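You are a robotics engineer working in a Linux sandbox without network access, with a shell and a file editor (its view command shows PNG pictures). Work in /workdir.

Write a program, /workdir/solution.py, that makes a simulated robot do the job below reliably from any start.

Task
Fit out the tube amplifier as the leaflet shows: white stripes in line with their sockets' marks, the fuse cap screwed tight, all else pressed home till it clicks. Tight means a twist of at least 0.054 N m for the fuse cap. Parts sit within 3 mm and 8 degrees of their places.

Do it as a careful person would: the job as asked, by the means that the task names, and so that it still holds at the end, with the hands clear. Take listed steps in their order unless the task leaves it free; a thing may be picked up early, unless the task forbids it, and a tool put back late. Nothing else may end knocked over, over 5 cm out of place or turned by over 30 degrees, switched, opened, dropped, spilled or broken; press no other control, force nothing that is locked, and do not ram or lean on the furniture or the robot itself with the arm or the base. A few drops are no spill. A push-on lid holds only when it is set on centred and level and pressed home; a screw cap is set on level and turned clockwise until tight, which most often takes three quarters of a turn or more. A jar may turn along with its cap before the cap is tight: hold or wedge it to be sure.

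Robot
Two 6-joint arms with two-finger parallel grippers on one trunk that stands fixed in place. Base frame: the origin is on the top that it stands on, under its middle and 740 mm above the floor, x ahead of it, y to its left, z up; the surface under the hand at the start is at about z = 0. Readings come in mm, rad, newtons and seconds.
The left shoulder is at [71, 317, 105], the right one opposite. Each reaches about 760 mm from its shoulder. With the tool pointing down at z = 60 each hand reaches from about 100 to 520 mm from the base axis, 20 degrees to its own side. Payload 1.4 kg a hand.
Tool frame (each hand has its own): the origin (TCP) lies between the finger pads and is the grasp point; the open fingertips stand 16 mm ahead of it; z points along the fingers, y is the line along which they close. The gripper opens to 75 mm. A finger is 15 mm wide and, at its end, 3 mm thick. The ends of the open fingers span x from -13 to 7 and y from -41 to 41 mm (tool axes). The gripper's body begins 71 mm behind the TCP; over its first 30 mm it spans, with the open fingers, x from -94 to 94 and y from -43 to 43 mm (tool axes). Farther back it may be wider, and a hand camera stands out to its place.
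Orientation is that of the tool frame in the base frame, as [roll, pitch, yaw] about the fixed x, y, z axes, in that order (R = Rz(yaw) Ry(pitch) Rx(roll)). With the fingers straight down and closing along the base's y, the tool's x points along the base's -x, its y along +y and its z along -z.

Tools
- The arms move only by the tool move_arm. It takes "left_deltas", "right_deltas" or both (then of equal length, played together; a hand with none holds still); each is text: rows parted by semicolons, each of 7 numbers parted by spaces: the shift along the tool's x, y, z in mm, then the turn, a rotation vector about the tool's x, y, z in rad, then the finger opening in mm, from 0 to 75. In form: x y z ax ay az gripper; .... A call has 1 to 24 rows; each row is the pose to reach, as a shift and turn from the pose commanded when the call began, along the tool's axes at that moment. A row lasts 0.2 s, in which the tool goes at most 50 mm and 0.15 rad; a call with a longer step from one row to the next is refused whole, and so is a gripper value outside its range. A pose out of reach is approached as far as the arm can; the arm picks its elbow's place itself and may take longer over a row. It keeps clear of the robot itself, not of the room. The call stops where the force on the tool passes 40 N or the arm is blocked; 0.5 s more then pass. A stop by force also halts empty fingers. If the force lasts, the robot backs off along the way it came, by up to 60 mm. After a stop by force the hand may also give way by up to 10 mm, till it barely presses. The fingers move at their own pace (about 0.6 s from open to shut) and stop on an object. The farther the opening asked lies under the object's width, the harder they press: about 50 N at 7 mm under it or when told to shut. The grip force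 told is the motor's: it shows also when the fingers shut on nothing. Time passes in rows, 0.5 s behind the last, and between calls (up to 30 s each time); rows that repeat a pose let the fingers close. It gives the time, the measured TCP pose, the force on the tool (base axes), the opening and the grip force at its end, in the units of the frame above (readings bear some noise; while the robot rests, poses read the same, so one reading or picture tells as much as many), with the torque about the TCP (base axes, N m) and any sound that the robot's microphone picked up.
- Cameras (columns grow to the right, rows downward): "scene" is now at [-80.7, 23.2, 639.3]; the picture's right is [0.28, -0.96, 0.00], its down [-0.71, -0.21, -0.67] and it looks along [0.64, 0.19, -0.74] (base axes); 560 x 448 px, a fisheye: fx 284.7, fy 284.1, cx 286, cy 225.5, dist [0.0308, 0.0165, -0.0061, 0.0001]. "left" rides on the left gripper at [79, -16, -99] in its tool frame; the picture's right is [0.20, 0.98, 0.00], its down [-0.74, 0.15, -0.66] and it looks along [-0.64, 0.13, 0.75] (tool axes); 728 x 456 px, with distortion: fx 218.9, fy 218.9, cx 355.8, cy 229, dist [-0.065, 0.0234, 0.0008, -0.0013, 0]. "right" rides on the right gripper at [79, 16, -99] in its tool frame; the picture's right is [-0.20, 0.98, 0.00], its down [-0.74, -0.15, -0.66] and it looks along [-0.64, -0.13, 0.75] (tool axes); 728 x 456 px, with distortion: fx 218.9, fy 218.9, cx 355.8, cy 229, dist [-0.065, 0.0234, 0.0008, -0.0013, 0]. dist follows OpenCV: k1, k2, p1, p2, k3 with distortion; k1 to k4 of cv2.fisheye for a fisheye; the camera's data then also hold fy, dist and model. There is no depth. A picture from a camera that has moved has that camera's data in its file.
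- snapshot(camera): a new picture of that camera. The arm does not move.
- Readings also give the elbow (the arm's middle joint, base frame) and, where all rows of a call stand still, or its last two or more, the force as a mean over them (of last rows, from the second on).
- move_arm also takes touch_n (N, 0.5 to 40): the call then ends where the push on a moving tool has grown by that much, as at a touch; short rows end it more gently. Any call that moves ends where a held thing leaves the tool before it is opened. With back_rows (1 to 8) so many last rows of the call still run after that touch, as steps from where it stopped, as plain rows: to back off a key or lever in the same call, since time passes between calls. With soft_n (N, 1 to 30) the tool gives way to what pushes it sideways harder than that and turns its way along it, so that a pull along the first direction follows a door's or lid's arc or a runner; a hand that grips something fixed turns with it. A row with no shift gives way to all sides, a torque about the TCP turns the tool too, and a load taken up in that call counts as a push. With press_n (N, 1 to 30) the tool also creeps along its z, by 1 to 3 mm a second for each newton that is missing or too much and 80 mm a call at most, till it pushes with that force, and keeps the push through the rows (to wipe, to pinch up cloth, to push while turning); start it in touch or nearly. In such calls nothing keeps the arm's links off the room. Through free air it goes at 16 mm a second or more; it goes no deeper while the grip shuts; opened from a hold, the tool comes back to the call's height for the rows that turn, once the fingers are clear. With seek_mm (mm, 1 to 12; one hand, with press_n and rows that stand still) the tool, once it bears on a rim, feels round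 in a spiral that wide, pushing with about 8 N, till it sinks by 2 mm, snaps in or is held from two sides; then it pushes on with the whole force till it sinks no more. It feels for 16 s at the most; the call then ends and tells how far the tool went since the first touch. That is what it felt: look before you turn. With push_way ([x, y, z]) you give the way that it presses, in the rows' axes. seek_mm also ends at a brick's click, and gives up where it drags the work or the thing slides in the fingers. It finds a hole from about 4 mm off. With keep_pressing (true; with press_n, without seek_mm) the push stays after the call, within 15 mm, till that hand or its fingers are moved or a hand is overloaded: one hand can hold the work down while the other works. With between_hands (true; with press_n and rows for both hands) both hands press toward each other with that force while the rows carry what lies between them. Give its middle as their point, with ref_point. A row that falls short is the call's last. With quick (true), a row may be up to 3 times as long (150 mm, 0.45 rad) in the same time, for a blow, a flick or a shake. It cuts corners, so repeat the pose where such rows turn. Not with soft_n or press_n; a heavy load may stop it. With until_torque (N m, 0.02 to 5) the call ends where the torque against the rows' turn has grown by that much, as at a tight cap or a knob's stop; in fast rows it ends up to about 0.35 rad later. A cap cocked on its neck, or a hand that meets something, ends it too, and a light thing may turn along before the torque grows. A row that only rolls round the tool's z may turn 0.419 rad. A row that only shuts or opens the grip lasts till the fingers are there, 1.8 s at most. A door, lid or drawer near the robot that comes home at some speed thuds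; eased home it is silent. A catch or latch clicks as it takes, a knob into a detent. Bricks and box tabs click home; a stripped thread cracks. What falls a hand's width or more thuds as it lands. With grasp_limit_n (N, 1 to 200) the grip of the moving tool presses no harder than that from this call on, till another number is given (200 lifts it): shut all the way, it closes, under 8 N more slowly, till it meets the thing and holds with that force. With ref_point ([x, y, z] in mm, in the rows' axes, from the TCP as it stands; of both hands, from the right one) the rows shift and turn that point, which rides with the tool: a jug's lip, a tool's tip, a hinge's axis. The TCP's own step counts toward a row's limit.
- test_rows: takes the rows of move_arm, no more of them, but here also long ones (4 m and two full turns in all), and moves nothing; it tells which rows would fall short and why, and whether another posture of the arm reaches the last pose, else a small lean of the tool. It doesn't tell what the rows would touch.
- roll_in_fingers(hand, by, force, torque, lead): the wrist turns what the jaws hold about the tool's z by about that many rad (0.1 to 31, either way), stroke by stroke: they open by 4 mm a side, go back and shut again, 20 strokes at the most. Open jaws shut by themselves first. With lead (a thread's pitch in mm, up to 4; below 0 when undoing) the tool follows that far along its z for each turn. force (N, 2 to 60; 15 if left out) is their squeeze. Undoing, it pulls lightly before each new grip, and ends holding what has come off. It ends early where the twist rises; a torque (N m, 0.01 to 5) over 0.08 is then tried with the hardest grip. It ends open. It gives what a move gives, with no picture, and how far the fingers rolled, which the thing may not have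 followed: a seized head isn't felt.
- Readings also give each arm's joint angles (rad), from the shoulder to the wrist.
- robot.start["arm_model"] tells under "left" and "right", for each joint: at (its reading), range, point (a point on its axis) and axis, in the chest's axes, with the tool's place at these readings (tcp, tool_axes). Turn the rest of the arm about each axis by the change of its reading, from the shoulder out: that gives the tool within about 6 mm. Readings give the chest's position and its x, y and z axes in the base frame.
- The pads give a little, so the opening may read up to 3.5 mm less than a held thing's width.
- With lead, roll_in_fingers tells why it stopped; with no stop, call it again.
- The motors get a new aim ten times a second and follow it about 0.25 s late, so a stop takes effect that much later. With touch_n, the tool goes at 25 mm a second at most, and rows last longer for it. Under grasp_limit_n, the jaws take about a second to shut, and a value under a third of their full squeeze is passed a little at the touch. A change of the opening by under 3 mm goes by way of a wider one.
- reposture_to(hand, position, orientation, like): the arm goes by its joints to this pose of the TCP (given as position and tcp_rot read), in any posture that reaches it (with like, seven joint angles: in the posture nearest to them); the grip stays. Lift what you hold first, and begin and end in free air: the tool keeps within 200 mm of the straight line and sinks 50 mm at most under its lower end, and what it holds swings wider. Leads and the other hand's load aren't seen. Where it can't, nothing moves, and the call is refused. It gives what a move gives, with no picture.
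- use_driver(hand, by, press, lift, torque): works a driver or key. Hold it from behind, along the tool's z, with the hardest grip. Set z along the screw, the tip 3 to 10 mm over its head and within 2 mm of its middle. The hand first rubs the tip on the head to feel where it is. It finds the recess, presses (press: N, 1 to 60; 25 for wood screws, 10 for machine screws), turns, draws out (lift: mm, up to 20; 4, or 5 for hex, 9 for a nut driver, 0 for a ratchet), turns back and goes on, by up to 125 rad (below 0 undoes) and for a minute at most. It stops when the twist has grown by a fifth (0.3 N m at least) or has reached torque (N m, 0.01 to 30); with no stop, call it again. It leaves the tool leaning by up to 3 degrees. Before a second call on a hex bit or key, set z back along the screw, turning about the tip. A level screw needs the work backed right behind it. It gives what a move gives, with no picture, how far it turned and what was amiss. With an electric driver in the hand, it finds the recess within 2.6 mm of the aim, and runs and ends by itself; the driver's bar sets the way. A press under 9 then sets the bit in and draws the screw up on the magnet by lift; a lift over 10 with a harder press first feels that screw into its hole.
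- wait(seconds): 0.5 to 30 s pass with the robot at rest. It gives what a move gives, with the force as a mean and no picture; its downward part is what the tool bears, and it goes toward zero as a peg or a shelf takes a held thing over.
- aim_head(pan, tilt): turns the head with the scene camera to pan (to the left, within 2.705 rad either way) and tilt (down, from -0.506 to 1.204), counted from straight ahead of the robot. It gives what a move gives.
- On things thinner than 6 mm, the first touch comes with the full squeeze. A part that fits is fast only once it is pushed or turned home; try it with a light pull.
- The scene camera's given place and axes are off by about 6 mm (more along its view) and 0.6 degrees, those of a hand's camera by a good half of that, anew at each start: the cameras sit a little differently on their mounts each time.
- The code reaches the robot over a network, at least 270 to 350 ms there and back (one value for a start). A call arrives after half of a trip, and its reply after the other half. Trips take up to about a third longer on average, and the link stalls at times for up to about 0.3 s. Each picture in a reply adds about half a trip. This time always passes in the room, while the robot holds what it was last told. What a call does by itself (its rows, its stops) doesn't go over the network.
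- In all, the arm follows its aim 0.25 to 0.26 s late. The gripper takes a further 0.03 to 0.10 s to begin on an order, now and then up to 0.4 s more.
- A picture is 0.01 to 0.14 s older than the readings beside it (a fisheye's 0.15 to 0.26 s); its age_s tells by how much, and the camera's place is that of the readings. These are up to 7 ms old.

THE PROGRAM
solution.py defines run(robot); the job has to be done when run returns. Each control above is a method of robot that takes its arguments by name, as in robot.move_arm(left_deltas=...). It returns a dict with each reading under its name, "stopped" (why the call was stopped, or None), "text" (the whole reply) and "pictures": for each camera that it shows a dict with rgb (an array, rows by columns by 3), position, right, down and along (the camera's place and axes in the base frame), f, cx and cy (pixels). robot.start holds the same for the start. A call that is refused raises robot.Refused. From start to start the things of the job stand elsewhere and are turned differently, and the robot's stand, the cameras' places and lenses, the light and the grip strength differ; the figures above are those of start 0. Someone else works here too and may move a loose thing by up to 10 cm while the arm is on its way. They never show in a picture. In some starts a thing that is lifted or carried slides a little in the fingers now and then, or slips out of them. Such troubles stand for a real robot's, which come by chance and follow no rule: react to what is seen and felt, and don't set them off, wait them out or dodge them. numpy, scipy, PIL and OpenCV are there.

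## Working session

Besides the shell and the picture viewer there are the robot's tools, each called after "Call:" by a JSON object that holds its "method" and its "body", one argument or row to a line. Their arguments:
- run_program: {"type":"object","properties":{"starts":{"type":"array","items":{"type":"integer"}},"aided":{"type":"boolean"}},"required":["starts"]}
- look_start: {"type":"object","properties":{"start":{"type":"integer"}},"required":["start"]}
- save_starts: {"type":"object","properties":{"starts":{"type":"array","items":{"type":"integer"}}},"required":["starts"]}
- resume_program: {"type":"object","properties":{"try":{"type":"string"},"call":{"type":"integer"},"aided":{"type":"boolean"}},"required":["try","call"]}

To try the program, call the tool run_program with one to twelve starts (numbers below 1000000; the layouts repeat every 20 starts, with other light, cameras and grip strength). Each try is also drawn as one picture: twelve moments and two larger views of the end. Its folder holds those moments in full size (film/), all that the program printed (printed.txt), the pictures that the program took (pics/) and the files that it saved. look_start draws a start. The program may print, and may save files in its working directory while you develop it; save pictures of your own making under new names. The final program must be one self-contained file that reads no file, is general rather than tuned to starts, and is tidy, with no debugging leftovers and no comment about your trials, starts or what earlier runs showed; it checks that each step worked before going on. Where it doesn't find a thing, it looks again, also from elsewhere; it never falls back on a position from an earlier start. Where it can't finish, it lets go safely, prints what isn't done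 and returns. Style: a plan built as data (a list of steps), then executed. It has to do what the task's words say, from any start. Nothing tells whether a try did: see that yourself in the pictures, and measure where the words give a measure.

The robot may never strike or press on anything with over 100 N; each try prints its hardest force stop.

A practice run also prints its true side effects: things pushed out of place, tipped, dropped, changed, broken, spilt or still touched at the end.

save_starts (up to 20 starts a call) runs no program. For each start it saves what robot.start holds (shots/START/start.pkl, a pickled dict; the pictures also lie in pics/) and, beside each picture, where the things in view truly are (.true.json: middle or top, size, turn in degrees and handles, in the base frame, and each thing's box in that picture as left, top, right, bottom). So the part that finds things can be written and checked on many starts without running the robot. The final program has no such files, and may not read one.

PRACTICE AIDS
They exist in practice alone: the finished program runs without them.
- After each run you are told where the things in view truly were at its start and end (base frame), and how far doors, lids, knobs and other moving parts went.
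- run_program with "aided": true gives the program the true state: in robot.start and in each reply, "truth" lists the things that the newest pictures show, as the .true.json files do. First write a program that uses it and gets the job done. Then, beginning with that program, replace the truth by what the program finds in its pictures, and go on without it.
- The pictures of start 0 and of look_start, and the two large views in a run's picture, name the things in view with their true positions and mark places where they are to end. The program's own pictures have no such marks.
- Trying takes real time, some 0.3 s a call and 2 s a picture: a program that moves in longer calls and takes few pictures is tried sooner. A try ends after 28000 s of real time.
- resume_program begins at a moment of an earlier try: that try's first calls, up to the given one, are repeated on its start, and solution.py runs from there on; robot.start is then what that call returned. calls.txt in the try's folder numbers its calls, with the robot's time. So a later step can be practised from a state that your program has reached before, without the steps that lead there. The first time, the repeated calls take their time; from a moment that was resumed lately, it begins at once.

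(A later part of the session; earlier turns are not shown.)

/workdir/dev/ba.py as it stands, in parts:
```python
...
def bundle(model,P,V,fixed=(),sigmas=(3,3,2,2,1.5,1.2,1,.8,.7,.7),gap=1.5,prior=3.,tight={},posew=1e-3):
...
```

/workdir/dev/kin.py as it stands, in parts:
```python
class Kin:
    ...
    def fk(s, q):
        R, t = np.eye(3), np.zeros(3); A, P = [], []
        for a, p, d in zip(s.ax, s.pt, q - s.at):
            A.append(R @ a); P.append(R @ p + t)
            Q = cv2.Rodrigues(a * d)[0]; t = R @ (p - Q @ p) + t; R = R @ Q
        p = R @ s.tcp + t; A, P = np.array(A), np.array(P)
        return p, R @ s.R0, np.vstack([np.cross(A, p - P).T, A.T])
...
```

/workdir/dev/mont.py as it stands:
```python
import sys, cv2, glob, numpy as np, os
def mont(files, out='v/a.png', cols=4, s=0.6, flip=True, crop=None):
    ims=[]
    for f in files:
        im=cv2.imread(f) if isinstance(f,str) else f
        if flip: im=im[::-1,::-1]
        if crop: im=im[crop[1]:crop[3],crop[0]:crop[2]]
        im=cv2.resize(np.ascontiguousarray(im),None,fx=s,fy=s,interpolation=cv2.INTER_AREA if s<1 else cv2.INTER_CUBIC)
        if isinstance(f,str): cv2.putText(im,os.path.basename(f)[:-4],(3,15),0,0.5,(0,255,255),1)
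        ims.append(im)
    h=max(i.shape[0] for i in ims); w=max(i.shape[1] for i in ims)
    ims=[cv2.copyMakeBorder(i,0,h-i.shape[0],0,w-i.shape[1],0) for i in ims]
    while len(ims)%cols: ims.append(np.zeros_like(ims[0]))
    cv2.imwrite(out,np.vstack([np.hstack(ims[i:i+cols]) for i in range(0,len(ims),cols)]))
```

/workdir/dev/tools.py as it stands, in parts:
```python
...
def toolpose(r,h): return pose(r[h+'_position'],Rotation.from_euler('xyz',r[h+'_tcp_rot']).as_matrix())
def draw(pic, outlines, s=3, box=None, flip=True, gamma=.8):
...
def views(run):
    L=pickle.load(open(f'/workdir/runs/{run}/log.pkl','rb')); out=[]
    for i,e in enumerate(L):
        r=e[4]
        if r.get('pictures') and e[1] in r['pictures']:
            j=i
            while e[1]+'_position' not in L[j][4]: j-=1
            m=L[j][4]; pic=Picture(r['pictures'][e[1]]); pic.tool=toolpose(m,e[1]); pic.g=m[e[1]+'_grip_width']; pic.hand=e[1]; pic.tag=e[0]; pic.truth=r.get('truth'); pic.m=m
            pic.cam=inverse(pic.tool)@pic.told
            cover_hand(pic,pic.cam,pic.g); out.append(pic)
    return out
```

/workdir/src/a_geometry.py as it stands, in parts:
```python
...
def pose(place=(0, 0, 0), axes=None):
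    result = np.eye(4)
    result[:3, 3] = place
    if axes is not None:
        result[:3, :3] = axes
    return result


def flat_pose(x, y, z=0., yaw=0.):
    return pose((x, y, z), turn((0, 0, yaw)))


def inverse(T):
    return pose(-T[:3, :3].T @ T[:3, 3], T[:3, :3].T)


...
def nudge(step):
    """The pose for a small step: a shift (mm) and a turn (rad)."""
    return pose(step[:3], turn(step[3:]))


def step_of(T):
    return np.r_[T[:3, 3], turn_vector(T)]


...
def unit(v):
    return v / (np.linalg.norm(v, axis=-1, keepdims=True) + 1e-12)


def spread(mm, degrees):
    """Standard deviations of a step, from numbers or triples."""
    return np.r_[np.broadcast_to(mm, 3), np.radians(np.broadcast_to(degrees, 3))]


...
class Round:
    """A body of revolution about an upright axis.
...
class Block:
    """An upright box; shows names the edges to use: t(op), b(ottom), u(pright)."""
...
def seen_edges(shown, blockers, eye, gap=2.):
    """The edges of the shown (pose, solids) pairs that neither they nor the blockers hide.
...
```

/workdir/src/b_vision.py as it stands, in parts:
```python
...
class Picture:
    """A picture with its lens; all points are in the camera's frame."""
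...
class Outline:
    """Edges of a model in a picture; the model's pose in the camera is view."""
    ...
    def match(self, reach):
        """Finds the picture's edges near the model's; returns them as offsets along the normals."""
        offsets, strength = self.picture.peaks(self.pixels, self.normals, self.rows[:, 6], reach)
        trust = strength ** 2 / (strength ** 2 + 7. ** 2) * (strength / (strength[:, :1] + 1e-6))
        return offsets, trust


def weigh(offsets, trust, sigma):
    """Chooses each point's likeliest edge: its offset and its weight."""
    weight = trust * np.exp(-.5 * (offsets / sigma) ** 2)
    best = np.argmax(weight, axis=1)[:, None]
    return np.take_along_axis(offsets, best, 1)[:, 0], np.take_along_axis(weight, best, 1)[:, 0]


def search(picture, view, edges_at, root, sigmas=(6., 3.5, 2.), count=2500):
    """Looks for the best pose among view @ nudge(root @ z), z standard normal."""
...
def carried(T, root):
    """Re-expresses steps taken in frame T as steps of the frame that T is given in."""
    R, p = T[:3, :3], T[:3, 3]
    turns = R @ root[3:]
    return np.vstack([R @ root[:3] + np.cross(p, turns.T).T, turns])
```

View /workdir/v/a.png

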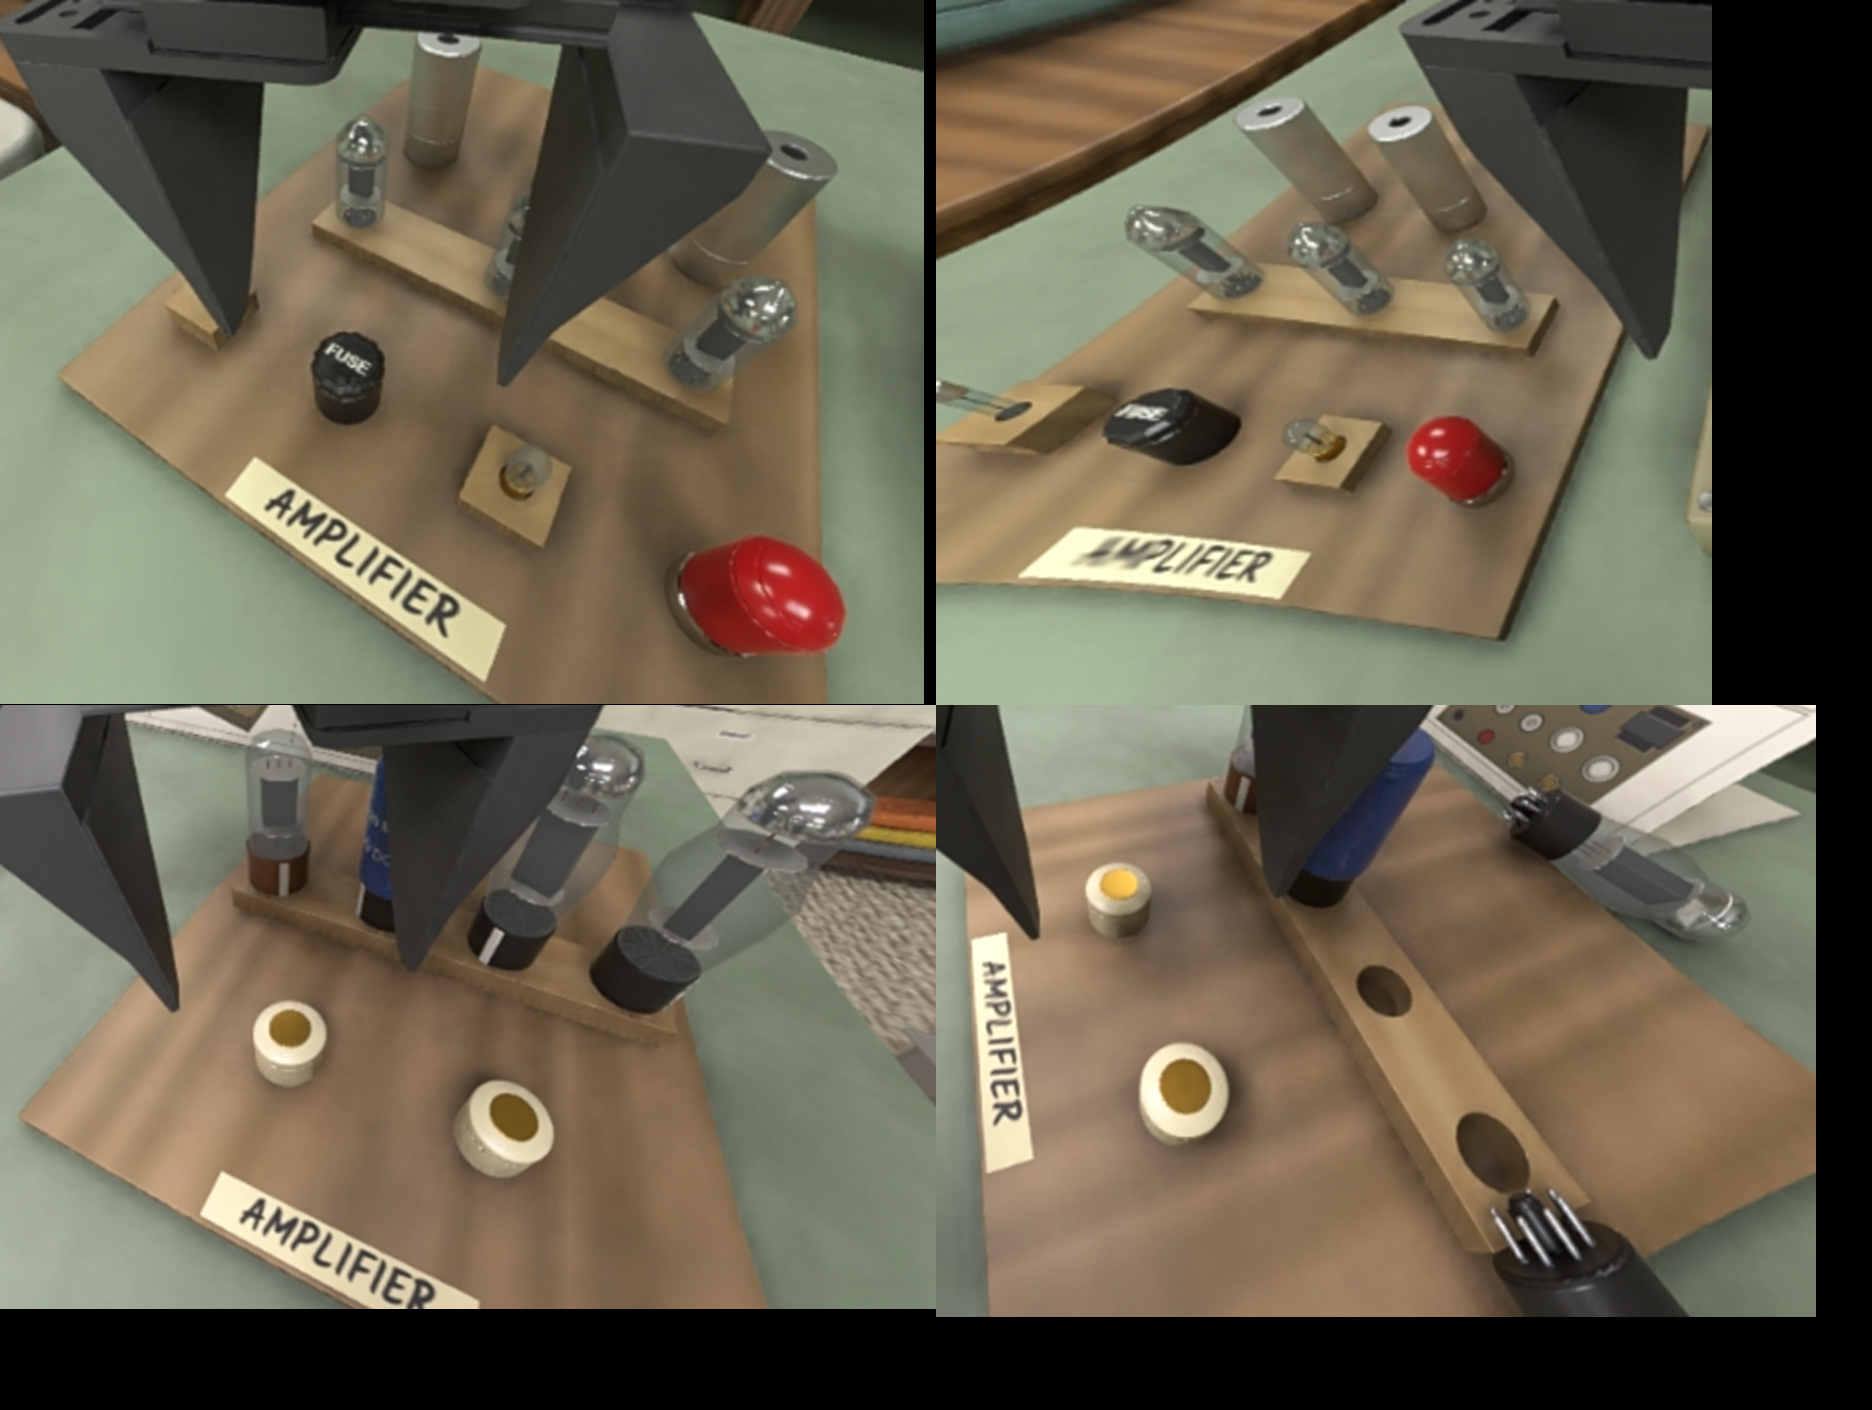

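```bash
cd /workdir; cat > dev/ba3.py <<'EOF'
exec(open('dev/tools.py').read()); exec(open('dev/ba.py').read())
PA=dict(x0=-54,x1=251,y0=-122,y1=122,lx0=-52,lx1=-32,ly0=-45,ly1=45,rx0=56,rx1=84,ry=85,rh=17,bw=13,bh=16,fw=13,fh=20,
 dr=11,dr0=11.5,dz0=13,dz1=35,cr=10.3,cr1=11.5,cz=24,ct=32,shr=14,sht=68.5,shi=4.5,tr=10.5,tz0=18,tz1=54)
def dome(r,z0,h,n=4): return [(r*np.cos(a),z0+h*np.sin(a)) for a in np.linspace(0,np.pi/2,n+1)[1:]]
def trayA(p):
    g=type('P',(),p)
    S=[Block((g.x0,g.x1),(g.y0,g.y1),(0,8),'t'),Block((g.lx0,g.lx1),(g.ly0,g.ly1),(7.9,8.1),'t'),
       Block((g.rx0,g.rx1),(-g.ry,g.ry),(8,g.rh),'t'),Block((-g.bw,g.bw),(-30-g.bw,-30+g.bw),(8,g.bh),'t'),Block((-g.fw,g.fw),(90-g.fw,90+g.fw),(8,g.fh),'t'),
       Round([(g.dr0,8),(g.dr0,g.dz0)],[(g.dr0,8)],at=(0,-90)),
       Round([(g.dr,g.dz0),(g.dr,g.dz1)]+dome(g.dr,g.dz1,46-g.dz1),[(g.dr,g.dz0)],at=(0,-90)),
       Round([(g.cr,8),(g.cr,g.cz),(g.cr1,g.cz),(g.cr1,g.ct)],[(g.cr,8),(g.cr1,g.ct)],at=(0,30)),
       Round([(5.5,g.bh),(5.5,36)],at=(0,-30),sides=False),Round([(3,g.fh),(3,40)],at=(0,90),sides=False)]
    for y in (-70,0,70):
        S.append(Round([(g.shr,8),(g.shr,g.sht)],[(g.shr,8),(g.shr,g.sht),(g.shi,g.sht)],at=(140,y)))
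        S.append(Round([(g.tr,g.tz0),(g.tr,g.tz1)]+dome(g.tr,g.tz1,9),[],at=(70,y)))
    return S
PB=dict(x0=-66,x1=230,y0=-119,y1=119,lx0=-64,lx1=-44,ly0=-45,ly1=45,rx0=69,rx1=101,ry=102,rh=23,kr=12.5,kr1=13.5,kz=20,kz1=25,ki=7.5,kt=28,
 rr=15,rz=43,rg=16,rgz=84,cr=15,cz=38,cb=17.5,ct=96,orr=15,oz=43)
def trayB(p):
    g=type('P',(),p)
    S=[Block((g.x0,g.x1),(g.y0,g.y1),(0,8),'t'),Block((g.lx0,g.lx1),(g.ly0,g.ly1),(7.9,8.1),'t'),Block((g.rx0,g.rx1),(-g.ry,g.ry),(8,g.rh),'t')]
    for y in (-40,40): S.append(Round([(g.kr,8),(g.kr,g.kz),(g.kr1,g.kz),(g.kr1,g.kz1),(g.ki+2,g.kt)],[(g.kr,8),(g.kr1,g.kz1),(g.ki,g.kt)],at=(0,y)))
    S.append(Round([(g.rr,g.rh),(g.rr,g.rz)],[(g.rr,g.rh),(g.rr,g.rz)],at=(85,85)))
    S.append(Round([(g.rg,g.rz+4),(g.rg,g.rgz)]+dome(g.rg,g.rgz,97-g.rgz),at=(85,85)))
    S.append(Round([(g.cr,g.rh),(g.cr,g.cz),(g.cb,g.cz),(g.cb,g.ct)],[(g.cr,g.rh),(g.cb,g.cz),(g.cb,g.ct)],at=(85,25)))
    for y in (-30,-85):
        S.append(Round([(g.orr,g.rh),(g.orr,g.oz)],[(g.orr,g.rh),(g.orr,g.oz)],at=(85,y)))
        S.append(Round([(15,g.oz+3),(19.5,70),(19.5,85),(14,100),(12,112),(3,118)],at=(85,y),sides=False))
    return S
if __name__=='__main__':
  ims=[]
  for tag,model,P,T,n in [('A',trayA,PA,flat_pose(251,493,0,np.radians(.7)),99),('B',trayB,PB,flat_pose(250.5,-244,0,np.radians(-4)),7)]:
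    V=[v for v in views('004_start7') if v.tag==tag][:n]; S=model(P)
    for v in V:
        view=inverse(v.told)@T
        ed=lambda vw: seen_edges([(np.eye(4),S)],[],inverse(vw)[:3,3])
        root=carried(inverse(T)@v.tool@pose((-30,0,-80)),np.diag(spread(6,3)))
        v.fit=Fit(v,view,ed,root,search(v,view,ed,root),sigmas=(4,3,2,2)).view
    P=bundle(model,P,V,sigmas=(4,4,3,3,2,2,1.5,1.2,1,.8,.7,.7),tight={k:.1 for k in ['shr','dr','cr','cr1','dr0','kr','kr1','tr','shi','ki']})
    for v in V:
        d=step_of(inverse(v.tool)@T@inverse(v.fit)@inverse(v.cam)); print(v.hand,v.w.mean().round(2),d[:3],np.degrees(d[3:]),v.m[v.hand+'_joint angles'])
    pickle.dump((P,[v.fit for v in V]),open(f'/tmp/{tag}.pkl','wb'))
    ims+=[draw(V[i],[(V[i].outline.pixels,V[i].w)],2.4,(120,0,520,330)) for i in ([2,6] if tag=='A' else [2,6])]
  mont(ims,'v/a.png',2,1,flip=False)
EOF
time python3 dev/ba3.py
```

```text
support 0.725 rms 0.282
x0=-49.66, x1=249.49, y0=-119.56, y1=119.51, lx0=-48.12, lx1=-33.92, ly0=-42.59, ly1=42.81, rx0=54.74, rx1=85.14, ry=85.18, rh=16.06, bw=13.09, bh=15.77, fw=11.58, fh=19.81, dr=11.15, dr0=11.74, dz0=16.26, dz1=37.58, cr=11.06, cr1=11.33, cz=24.01, ct=29.81, shr=14.63, sht=68.21, shi=4.61, tr=10.32, tz0=18.01, tz1=49.64
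weak: {'dz1': 0.5, 'cz': 3.0, 'tz0': 3.0}
left 0.71 [-3.97 -6.46  0.38] [2.56 1.86 0.91] [-0.817, 0.295, 0.0, 1.466, 1.379, 1.574, -0.003]
left 0.7 [-6.17 -9.61  1.76] [3.17 0.82 1.18] [-0.929, 0.421, 0.0, 1.529, 1.183, 1.574, -0.442]
left 0.72 [-6.1  -7.87  1.5 ] [3.07 0.62 0.93] [-0.806, 0.258, 0.0, 1.787, 1.101, 1.569, -0.44]
left 0.72 [-5.32 -7.14  0.37] [2.9  0.85 0.97] [-0.661, 0.115, 0.0, 1.95, 1.079, 1.571, -0.26]
left 0.79 [-5.66 -5.91  0.  ] [2.57 0.73 1.03] [-0.443, -0.019, 0.0, 2.065, 1.093, 1.569, -0.253]
left 0.77 [-4.71 -6.66 -0.39] [2.28 1.4  1.21] [-0.49, -0.031, 0.0, 1.965, 1.213, 1.573, -0.003]
left 0.74 [-6.01 -6.59  0.39] [2.81 0.74 1.14] [-0.578, 0.346, 0.0, 1.524, 1.269, 1.573, -0.347]
left 0.66 [-5.3  -4.13  0.08] [2.69 0.78 0.94] [-0.482, 0.607, 0.0, 1.121, 1.407, 1.571, -0.353]
left 0.7 [-9.59 -4.71  2.43] [ 2.3  -1.82  1.14] [-0.614, 0.546, 0.0, 1.239, 1.361, 1.573, -1.286]
left 0.78 [-2.35 -3.36 -1.02] [0.64 2.67 0.93] [-0.529, 0.234, 0.0, 1.669, 1.246, 1.569, 0.698]
left 0.69 [-0.62 -5.37 -0.48] [0.69 3.32 1.09] [-0.841, 0.187, 0.0, 1.717, 1.239, 1.574, 0.7]
support 0.708 rms 0.318
x0=-63.06, x1=234.09, y0=-119.63, y1=119.48, lx0=-63.01, lx1=-48.80, ly0=-42.69, ly1=42.67, rx0=65.83, rx1=102.81, ry=102.98, rh=21.55, kr=12.92, kr1=13.46, kz=20.01, kz1=26.02, ki=7.73, kt=28.42, rr=15.83, rz=43.85, rg=11.76, rgz=92.54, cr=15.42, cz=42.55, cb=17.28, ct=95.23, orr=15.54, oz=44.13
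weak: {'x1': 0.3, 'kz': 3.0, 'rgz': 0.7, 'cz': 0.3}
right 0.67 [ 0.79 -2.13 -2.26] [ 1.72 -1.87 -5.1 ] [0.108, 0.236, 0.0, 1.408, 1.447, 1.567, 0.0]
right 0.72 [ 1.23 -3.69 -1.65] [ 1.65 -1.92 -5.29] [-0.099, 0.166, 0.0, 1.548, 1.433, 1.571, -0.005]
right 0.71 [ 0.43  0.41 -1.51] [ 1.59 -1.97 -5.25] [0.365, 0.278, 0.0, 1.445, 1.419, 1.567, 0.175]
right 0.7 [-2.47 -1.32 -2.2 ] [ 3.18 -0.23 -5.04] [0.408, 0.082, 0.0, 1.646, 1.415, 1.571, -0.688]
right 0.71 [ 1.8  -4.15 -1.24] [-0.52 -2.32 -5.39] [0.014, 0.045, 0.0, 1.684, 1.414, 1.573, 0.866]
right 0.72 [ 0.29 -1.35 -1.31] [ 2.07 -1.95 -5.11] [0.311, -0.108, 0.0, 1.869, 1.377, 1.571, 0.005]
right 0.71 [-1.   -0.61 -0.95] [ 2.3  -1.9  -5.22] [0.456, -0.023, 0.0, 2.066, 1.091, 1.569, -0.003]
real	0m20.410s
user	0m25.508s
sys	0m0.725s
```

View /workdir/v/a.png

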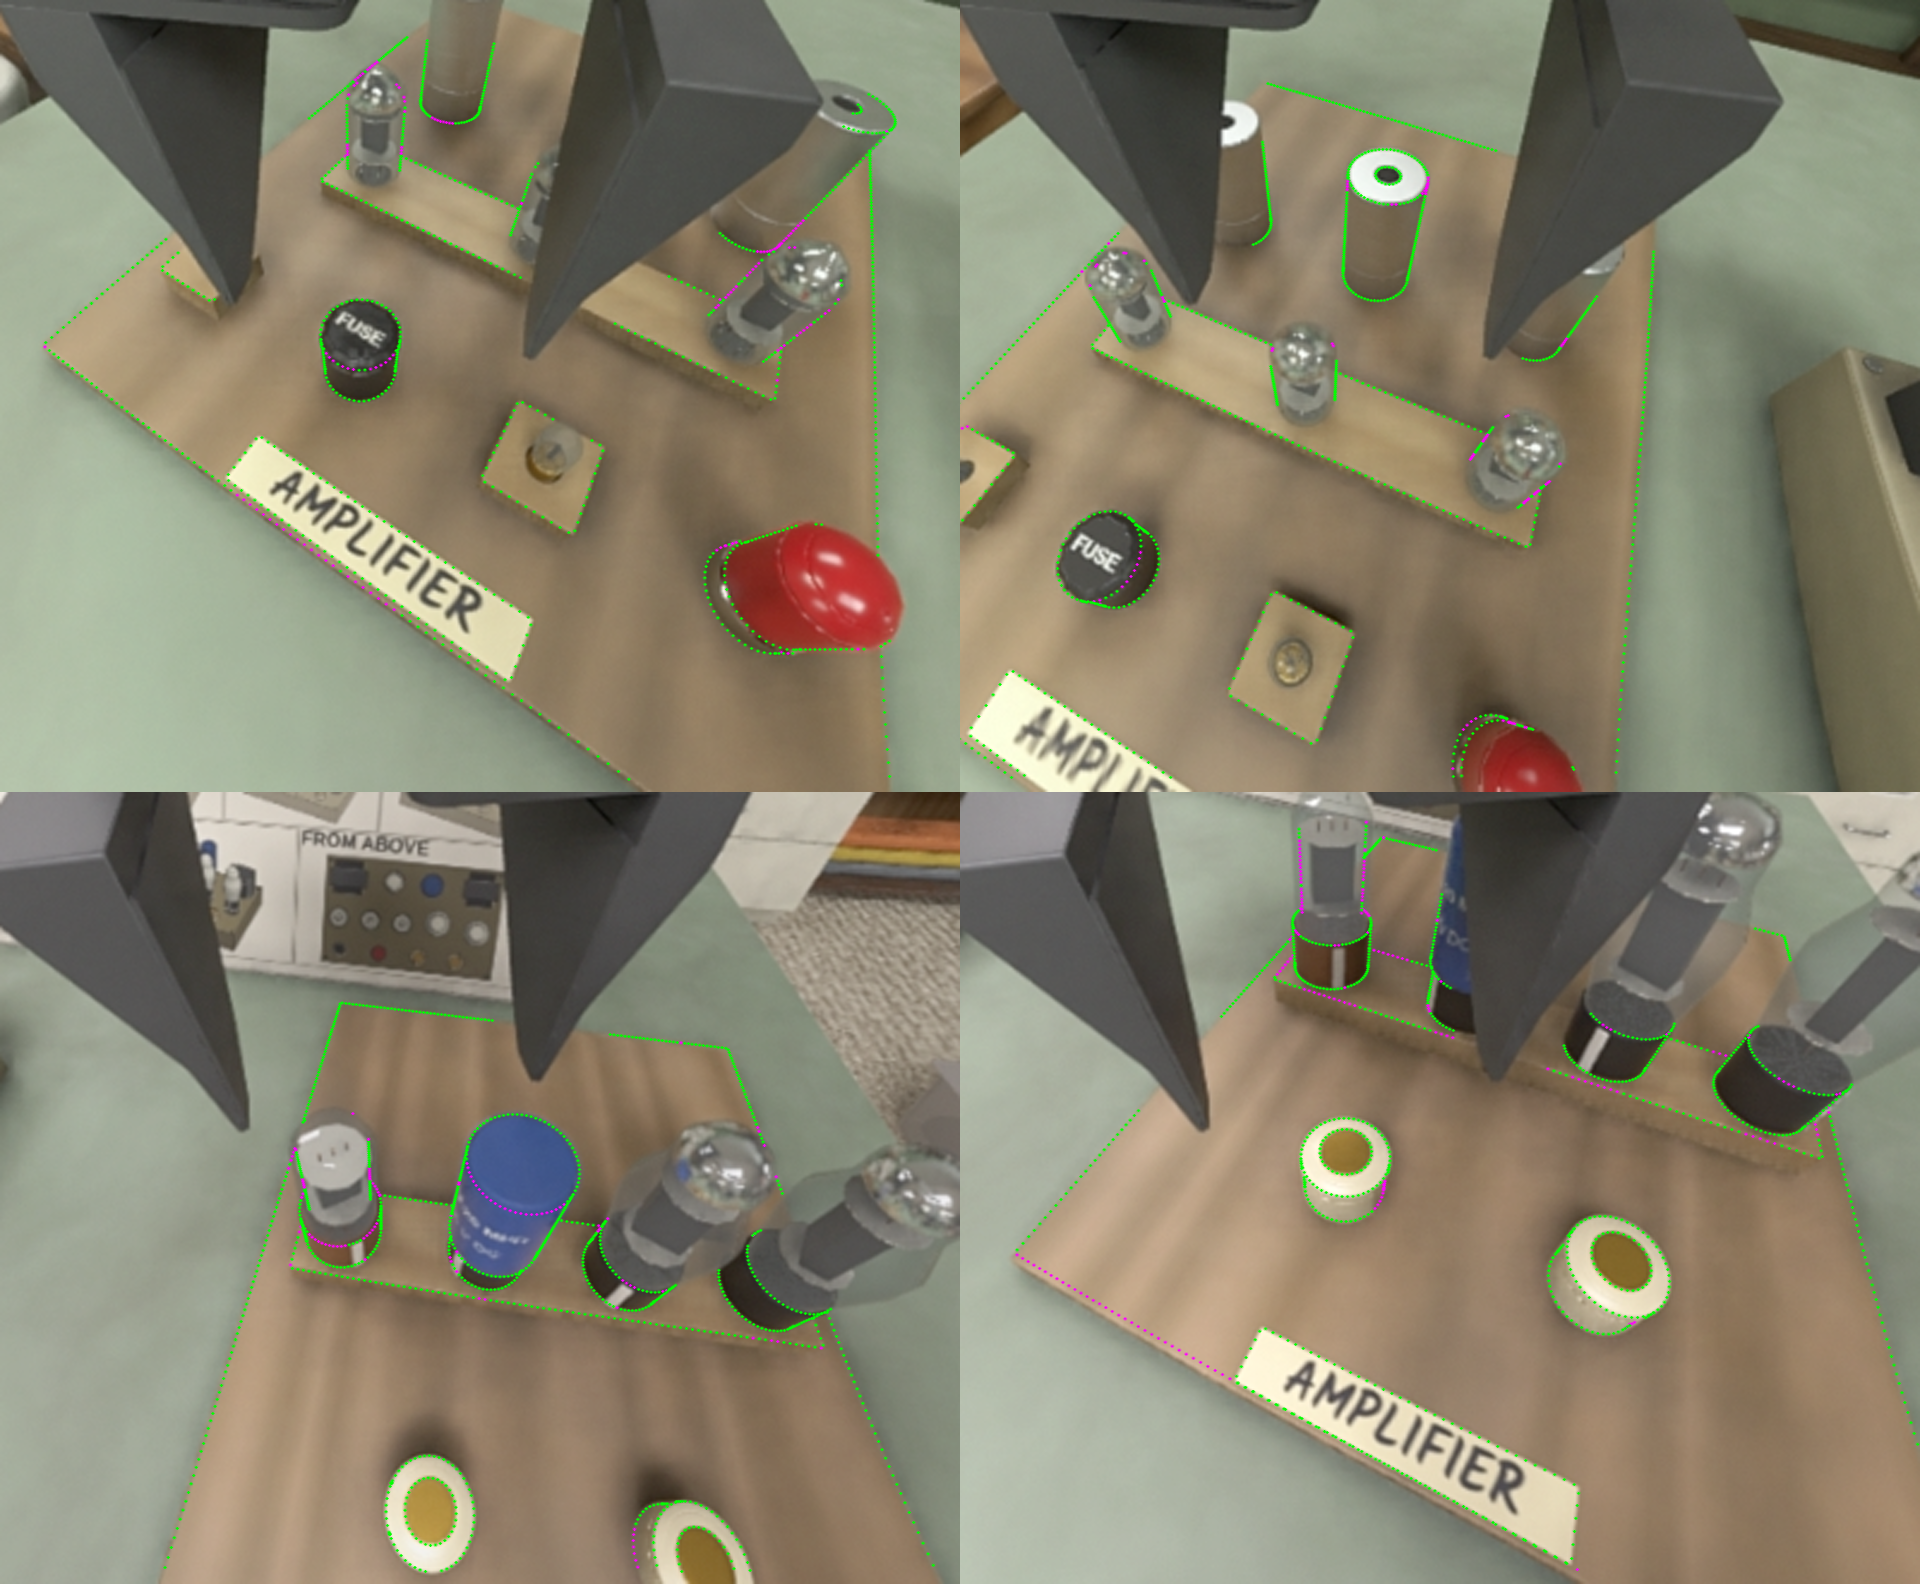

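```bash
cd /workdir; cat > dev/ba4.py <<'EOF'
__name__='x'; exec(open('dev/ba1.py').read()); exec(open('dev/ba.py').read())
V=[v for v in views('004_start7') if v.tag=='C']
P,fits=pickle.load(open('/tmp/c2.pkl','rb'))
for v,f in zip(V,fits): v.fit=f
old=chassis
def chassis(p):
    S=old(p); S[0]=Block((-p['hx'],p['hx']),(-p['hy'],p['hy']),(p['z0'],p['H']),'t')
    S.append(Block((-p['bx'],p['bx']),(-p['by'],p['by']),(p['z0'],p['z0']+1),'b'))
    for k in '12': S.append(Round([(p['nr'],p['H']),(p['nr'],p['H']+p['nh'])],[],at=(p[f'k{k}x'],p[f'k{k}y']),sides=False))
    return S
P={k:(v/1.008 if k not in('H','t1h','t2h') else v) for k,v in P.items()}
P.update(pr=8.8,ph=8,k2y=-80,o2y=-108,fx=-60,o3y=30,z0=4,bx=85,by=140,nr=7,nh=3)
P=bundle(chassis,P,V,fixed=('H','k2y','o2y','fx','o3y','bx','by'),sigmas=(2,2,1.5,1.2,1,.8,.7,.7),tight=dict(pr=.1))
pickle.dump((P,[v.fit for v in V]),open('/tmp/c3.pkl','wb'))
# lens check
for h in ('left','right'):
    N=0;b=0;rows=[]
    VV=[v for v in V if v.hand==h]
    Js=[];es=[];ws=[]
    for i,v in enumerate(VV):
        o=v.outline; off,tr=o.match(2.5); e,w=weigh(off,tr,.7)
        J=np.zeros((len(e),5+6*len(VV))); J[:,5+6*i:11+6*i]=np.einsum('ni,nij->nj',o.normals,o.moves)
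        d=o.pixels-v.centre; J[:,0]=o.normals[:,0]*d[:,0]/219; J[:,1]=o.normals[:,1]*d[:,1]/219; J[:,2:4]=o.normals; J[:,4]=(o.normals*d).sum(1)*(d**2).sum(1)/219**2
        Js.append(J);es.append(e);ws.append(w)
    J,e,w=np.vstack(Js),np.concatenate(es),np.concatenate(ws)
    print(h,'dfx dfy dcx dcy dk1',np.linalg.solve(J.T@(J*w[:,None]),J.T@(w*e))[:5].round(4).tolist())
EOF
python3 dev/ba4.py
cat > dev/kfit.py <<'EOF'
exec(open('dev/tools.py').read()); exec(open('dev/kin.py').read())
from scipy.optimize import least_squares
A=views('004_start7'); st=pickle.load(open('shots/7/start.pkl','rb'))
D=[]
for tag,f,T in [('A','A',flat_pose(251,493,0,np.radians(.7))),('B','B',flat_pose(250.5,-244,0,np.radians(-4))),('C','c3',flat_pose(331,179,-4,np.radians(4)))]:
    for v,fit in zip([v for v in A if v.tag==tag],pickle.load(open(f'/tmp/{f}.pkl','rb'))[1]): v.true=T@inverse(fit); v.st=tag; D.append(v)
for h in ('left','right'):
    K=Kin(st['arm_model'][h]); VV=[v for v in D if v.hand==h]
    def res(x,comp):
        out=[]
        for v in VV:
            q=np.array(v.m[h+'_joint angles'])[[0,1,3,4,5,6]]
            p,R,J=K.fk(q); g=J[2]/300
            p2,R2,_=K.fk(q+x[:6]+comp*x[12:18]*g)
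            pred=pose(p2,R2)@inverse(pose(p,R))@v.tool@nudge(x[6:12])@v.cam
            S=flat_pose(x[18],x[19],x[21],x[20]) if v.st=='C' else np.eye(4)
            d=step_of(inverse(v.cam@inverse(pred)@S@v.true@inverse(v.cam))); out.append(np.r_[d[:3],np.degrees(d[3:])*3])
        return np.r_[np.ravel(out),x[:6]/.1,x[6:9]/5,x[9:12]/.01,x[12:18]/.03,x[18:20]/3,x[20]/.01,x[21]/5]
    for comp in (0,1):
        r=least_squares(res,np.zeros(22),args=(comp,)); e=r.fun[:6*len(VV)].reshape(-1,6)/[1,1,1,3,3,3]
        print(h,comp,'off',np.degrees(r.x[:6]),'cam',r.x[6:9],np.degrees(r.x[9:12]),'comp',np.degrees(r.x[12:18]),r.x[18:]); print('   rms',e.std(0),'max',np.abs(e).max(0))
EOF
python3 dev/kfit.py
```

```text
support 0.733 rms 0.331
H=50.03, hx=83.69, hy=138.91, fx=-59.99, fy=110.71, fr=7.78, fh=19.93, fi=4.65, px=-60.37, py=45.26, pr=8.74, ph=9.60, pi=5.60, k1x=-60.22, k1y=-20.06, k2x=-60.37, k2y=-79.99, kr=2.84, kh=15.30, s1x=-8.91, s1y=115.61, s2x=-9.02, s2y=63.31, s3x=-9.13, s3y=11.08, sr=12.53, sh=13.56, srr=11.81, o1x=-3.12, o1y=-44.99, o2x=-11.34, o2y=-107.99, o3x=54.22, o3y=30.01, o4x=53.98, o4y=-30.04, orr=16.33, oh=11.13, oi=5.82, t1x0=41.63, t1x1=67.53, t1y0=73.71, t1y1=133.34, t1h=111.60, t2x0=41.00, t2x1=66.94, t2y0=-133.11, t2y1=-79.46, t2h=98.79, z0=12.27, bx=85.01, by=140.01, nr=7.01, nh=3.01
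weak: {'nr': 3.0, 'nh': 3.0}
left dfx dfy dcx dcy dk1 [-0.4022, -0.3647, -0.1969, -0.3639, -0.0003]
right dfx dfy dcx dcy dk1 [-0.5351, -0.8689, 0.2781, 0.1778, -0.0009]
left 0 off [-0.13  1.29 -1.1   1.77 -1.84 -1.24] cam [-6.35 -2.33 -0.77] [-0.04 -0.23  0.05] comp [-0.  0. -0.  0.  0.  0.] [-3.39 -2.69 -0.01 -0.43]
   rms [0.79 1.15 0.94 0.53 0.34 0.12] max [1.73 2.69 2.5  0.87 0.86 0.31]
left 1 off [-0.12  1.98 -1.27  1.69 -1.82 -1.23] cam [-5.56 -2.37 -1.05] [-0.01 -0.16  0.05] comp [ 0.    0.59 -0.1  -0.03 -1.62 -0.02] [-3.27 -2.71 -0.01 -0.6 ]
   rms [0.81 1.14 0.71 0.51 0.36 0.13] max [1.79 2.74 1.77 0.83 0.91 0.31]
right 0 off [ 1.12 -1.43  0.67 -0.73  1.46 -4.17] cam [-0.11  0.89  1.45] [ 0.64 -0.1  -0.05] comp [-0.  0.  0.  0. -0.  0.] [-0.3  -0.8  -0.01  8.51]
   rms [0.86 1.26 0.73 0.47 0.4  0.21] max [1.82 2.28 1.38 1.01 0.81 0.5 ]
right 1 off [ 1.19 -2.9   1.57 -1.02  1.58 -4.13] cam [-0.59  0.86  2.01] [ 0.51  0.11 -0.04] comp [ 0.   -1.08  0.65 -0.52 -0.42 -0.21] [ 0.11 -0.28 -0.01  5.16]
   rms [0.76 1.21 0.59 0.38 0.2  0.22] max [1.71 2.3  1.05 0.61 0.48 0.51]
```

```bash
cd /workdir; cat > dev/fing.py <<'EOF'
exec(open('dev/tools.py').read())
# vertices of the +y finger, y from the nominal inner face
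P=dict(ax=5.2,ay=1.5,az=16.5,bx=5.5,by=7.1,bz=-11,cx=7.5,cy=22,cz=-52,dx=-7.4,dy=0,dz=17,ex=-45,ey=0,ez=-36,fx=4.5,fy=0,fz=17)
SEG=[('a','b',.08,.95),('b','c',.04,.85),('d','e',.04,.8),('f','d',.1,.9)]
def edges(p,g):
    out=[]
    for s in (1,-1):
        for a,b,t0,t1 in SEG:
            A,B=[np.array([p[k+'x'],s*(p[k+'y']+g/2),p[k+'z']]) for k in (a,b)]
            n=8 if a=='f' else 24; t=np.linspace(t0,t1,n)[:,None]
            out.append(np.c_[A+t*(B-A),np.tile(unit(B-A),(n,1)),np.zeros((n,2))])
    return np.vstack(out)
groups=[]
A=views('004_start7')
for h in ('left','right'): groups.append([v for v in A if v.tag=='G' and v.hand==h and v.g>40])
for s in range(20):
    d=pickle.load(open(f'shots/{s}/start.pkl','rb'))
    for h in ('left','right'):
        v=Picture(d['pictures'][h]); v.g=d[h+'_grip_width']; v.cam=inverse(toolpose(d,h))@v.told; v.hand=h; groups.append([v])
for G in groups:
    for v in G: v.covered[:]=0
    v=G[0]; root=np.diag(spread(3.,.35)); ed=lambda _:edges(P,v.g)
    v.fit=Fit(v,inverse(v.cam),ed,root,search(v,inverse(v.cam),ed,root,(3.,2.),800)).view
# the mounts' nominal places
for h in ('left','right'): print(h,np.mean([G[0].cam[:3,3] for G in groups if G[0].hand==h],0),np.std([G[0].cam[:3,3] for G in groups if G[0].hand==h],0))
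keys=list(P); n=len(keys); P0=dict(P)
for sigma in (2,1.5,1.2,1,.8,.7,.7):
    rows=[]
    for i,G in enumerate(groups):
        for v in G:
            e0=edges(P,v.g); o=Outline(v,G[0].fit,e0,False); sl=np.einsum('ni,nij->nj',o.normals,o.moves)
            J=np.zeros((len(e0),n+6*len(groups))); J[:,n+6*i:n+6*i+6]=sl
            for j,k in enumerate(keys): J[:,j]=((edges({**P,k:P[k]+1e-3},v.g)-e0)[:,:3]/1e-3*sl[:,:3]).sum(1)
            off,tr=o.match(2*sigma+1.5); rows.append((J,off,tr*(10 if len(G)>1 else 1))); v.o=o
    J,off,tr=[np.vstack(x) for x in zip(*rows)]
    w0=np.r_[np.ones(n)/1.5**2,np.tile(1/spread(3,.35)**2,len(groups))]*.2
    x0=np.r_[[P[k]-P0[k] for k in keys],np.ravel([step_of(G[0].cam@G[0].fit) for G in groups])]; x=np.zeros(J.shape[1])
    for _ in range(3):
        m=J@x; e,w=weigh(off-m[:,None],tr,sigma); x=np.linalg.solve(J.T@(J*w[:,None])+np.diag(w0),J.T@(w*(e+m))-w0*x0)
    for j,k in enumerate(keys): P[k]+=x[j]
    for i,G in enumerate(groups): G[0].fit=G[0].fit@nudge(x[n+6*i:n+6*i+6])
print({k:round(float(v),2) for k,v in P.items()},np.sqrt((w*e*e).sum()/w.sum()))
for h in ('left','right'):
    D=np.array([step_of(G[0].cam@G[0].fit) for G in groups if G[0].hand==h]); D[:,3:]=np.degrees(D[:,3:]); print(h,D.mean(0),D.std(0)); print(D[[0,8]])
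    C=np.array([inverse(G[0].fit)[:3,3] for G in groups if G[0].hand==h]); print(C.mean(0),C.std(0))
ims=[]
for G,v in [(groups[0],groups[0][0]),(groups[1],groups[1][1])]:
    o=Outline(v,G[0].fit,edges(P,v.g),False); ims.append(draw(v,[(o.pixels,weigh(*o.match(2.5),.7)[1])],3.2,(210,170,520,340)))
mont(ims,'v/a.png',2,1,flip=False)
EOF
time python3 dev/fing.py
```

```text
left [ 79.03 -16.33 -99.39] [0.5  0.46 0.15]
right [ 79.01  16.4  -98.69] [0.54 0.42 0.16]
{'ax': 6.54, 'ay': 2.42, 'az': 16.67, 'bx': 6.61, 'by': 7.48, 'bz': -11.77, 'cx': 6.82, 'cy': 23.8, 'cz': -51.26, 'dx': -6.56, 'dy': -0.16, 'dz': 14.12, 'ex': -48.3, 'ey': 1.92, 'ez': -32.99, 'fx': 4.62, 'fy': 0.19, 'fz': 16.31} 0.1726129953215693
left [ 0.4  -0.22 -0.47  0.04 -0.02  0.01] [4.12 2.11 2.8  0.16 0.26 0.16]
[[ 4.47  2.43  0.13  0.06 -0.12 -0.03]
 [ 4.46  2.75  0.67  0.04 -0.13 -0.11]]
[ 78.58 -16.19 -98.94] [3.89 2.07 2.89]
right [-0.51  0.7   0.39  0.09  0.03  0.14] [3.58 2.14 3.04 0.18 0.25 0.18]
[[-1.83  0.78  1.8  -0.22 -0.36  0.08]
 [-1.08  1.35  1.4  -0.18 -0.34  0.15]]
[ 79.61  15.35 -99.07] [3.4  2.17 3.08]
real	0m8.078s
user	0m12.311s
sys	0m1.341s
```

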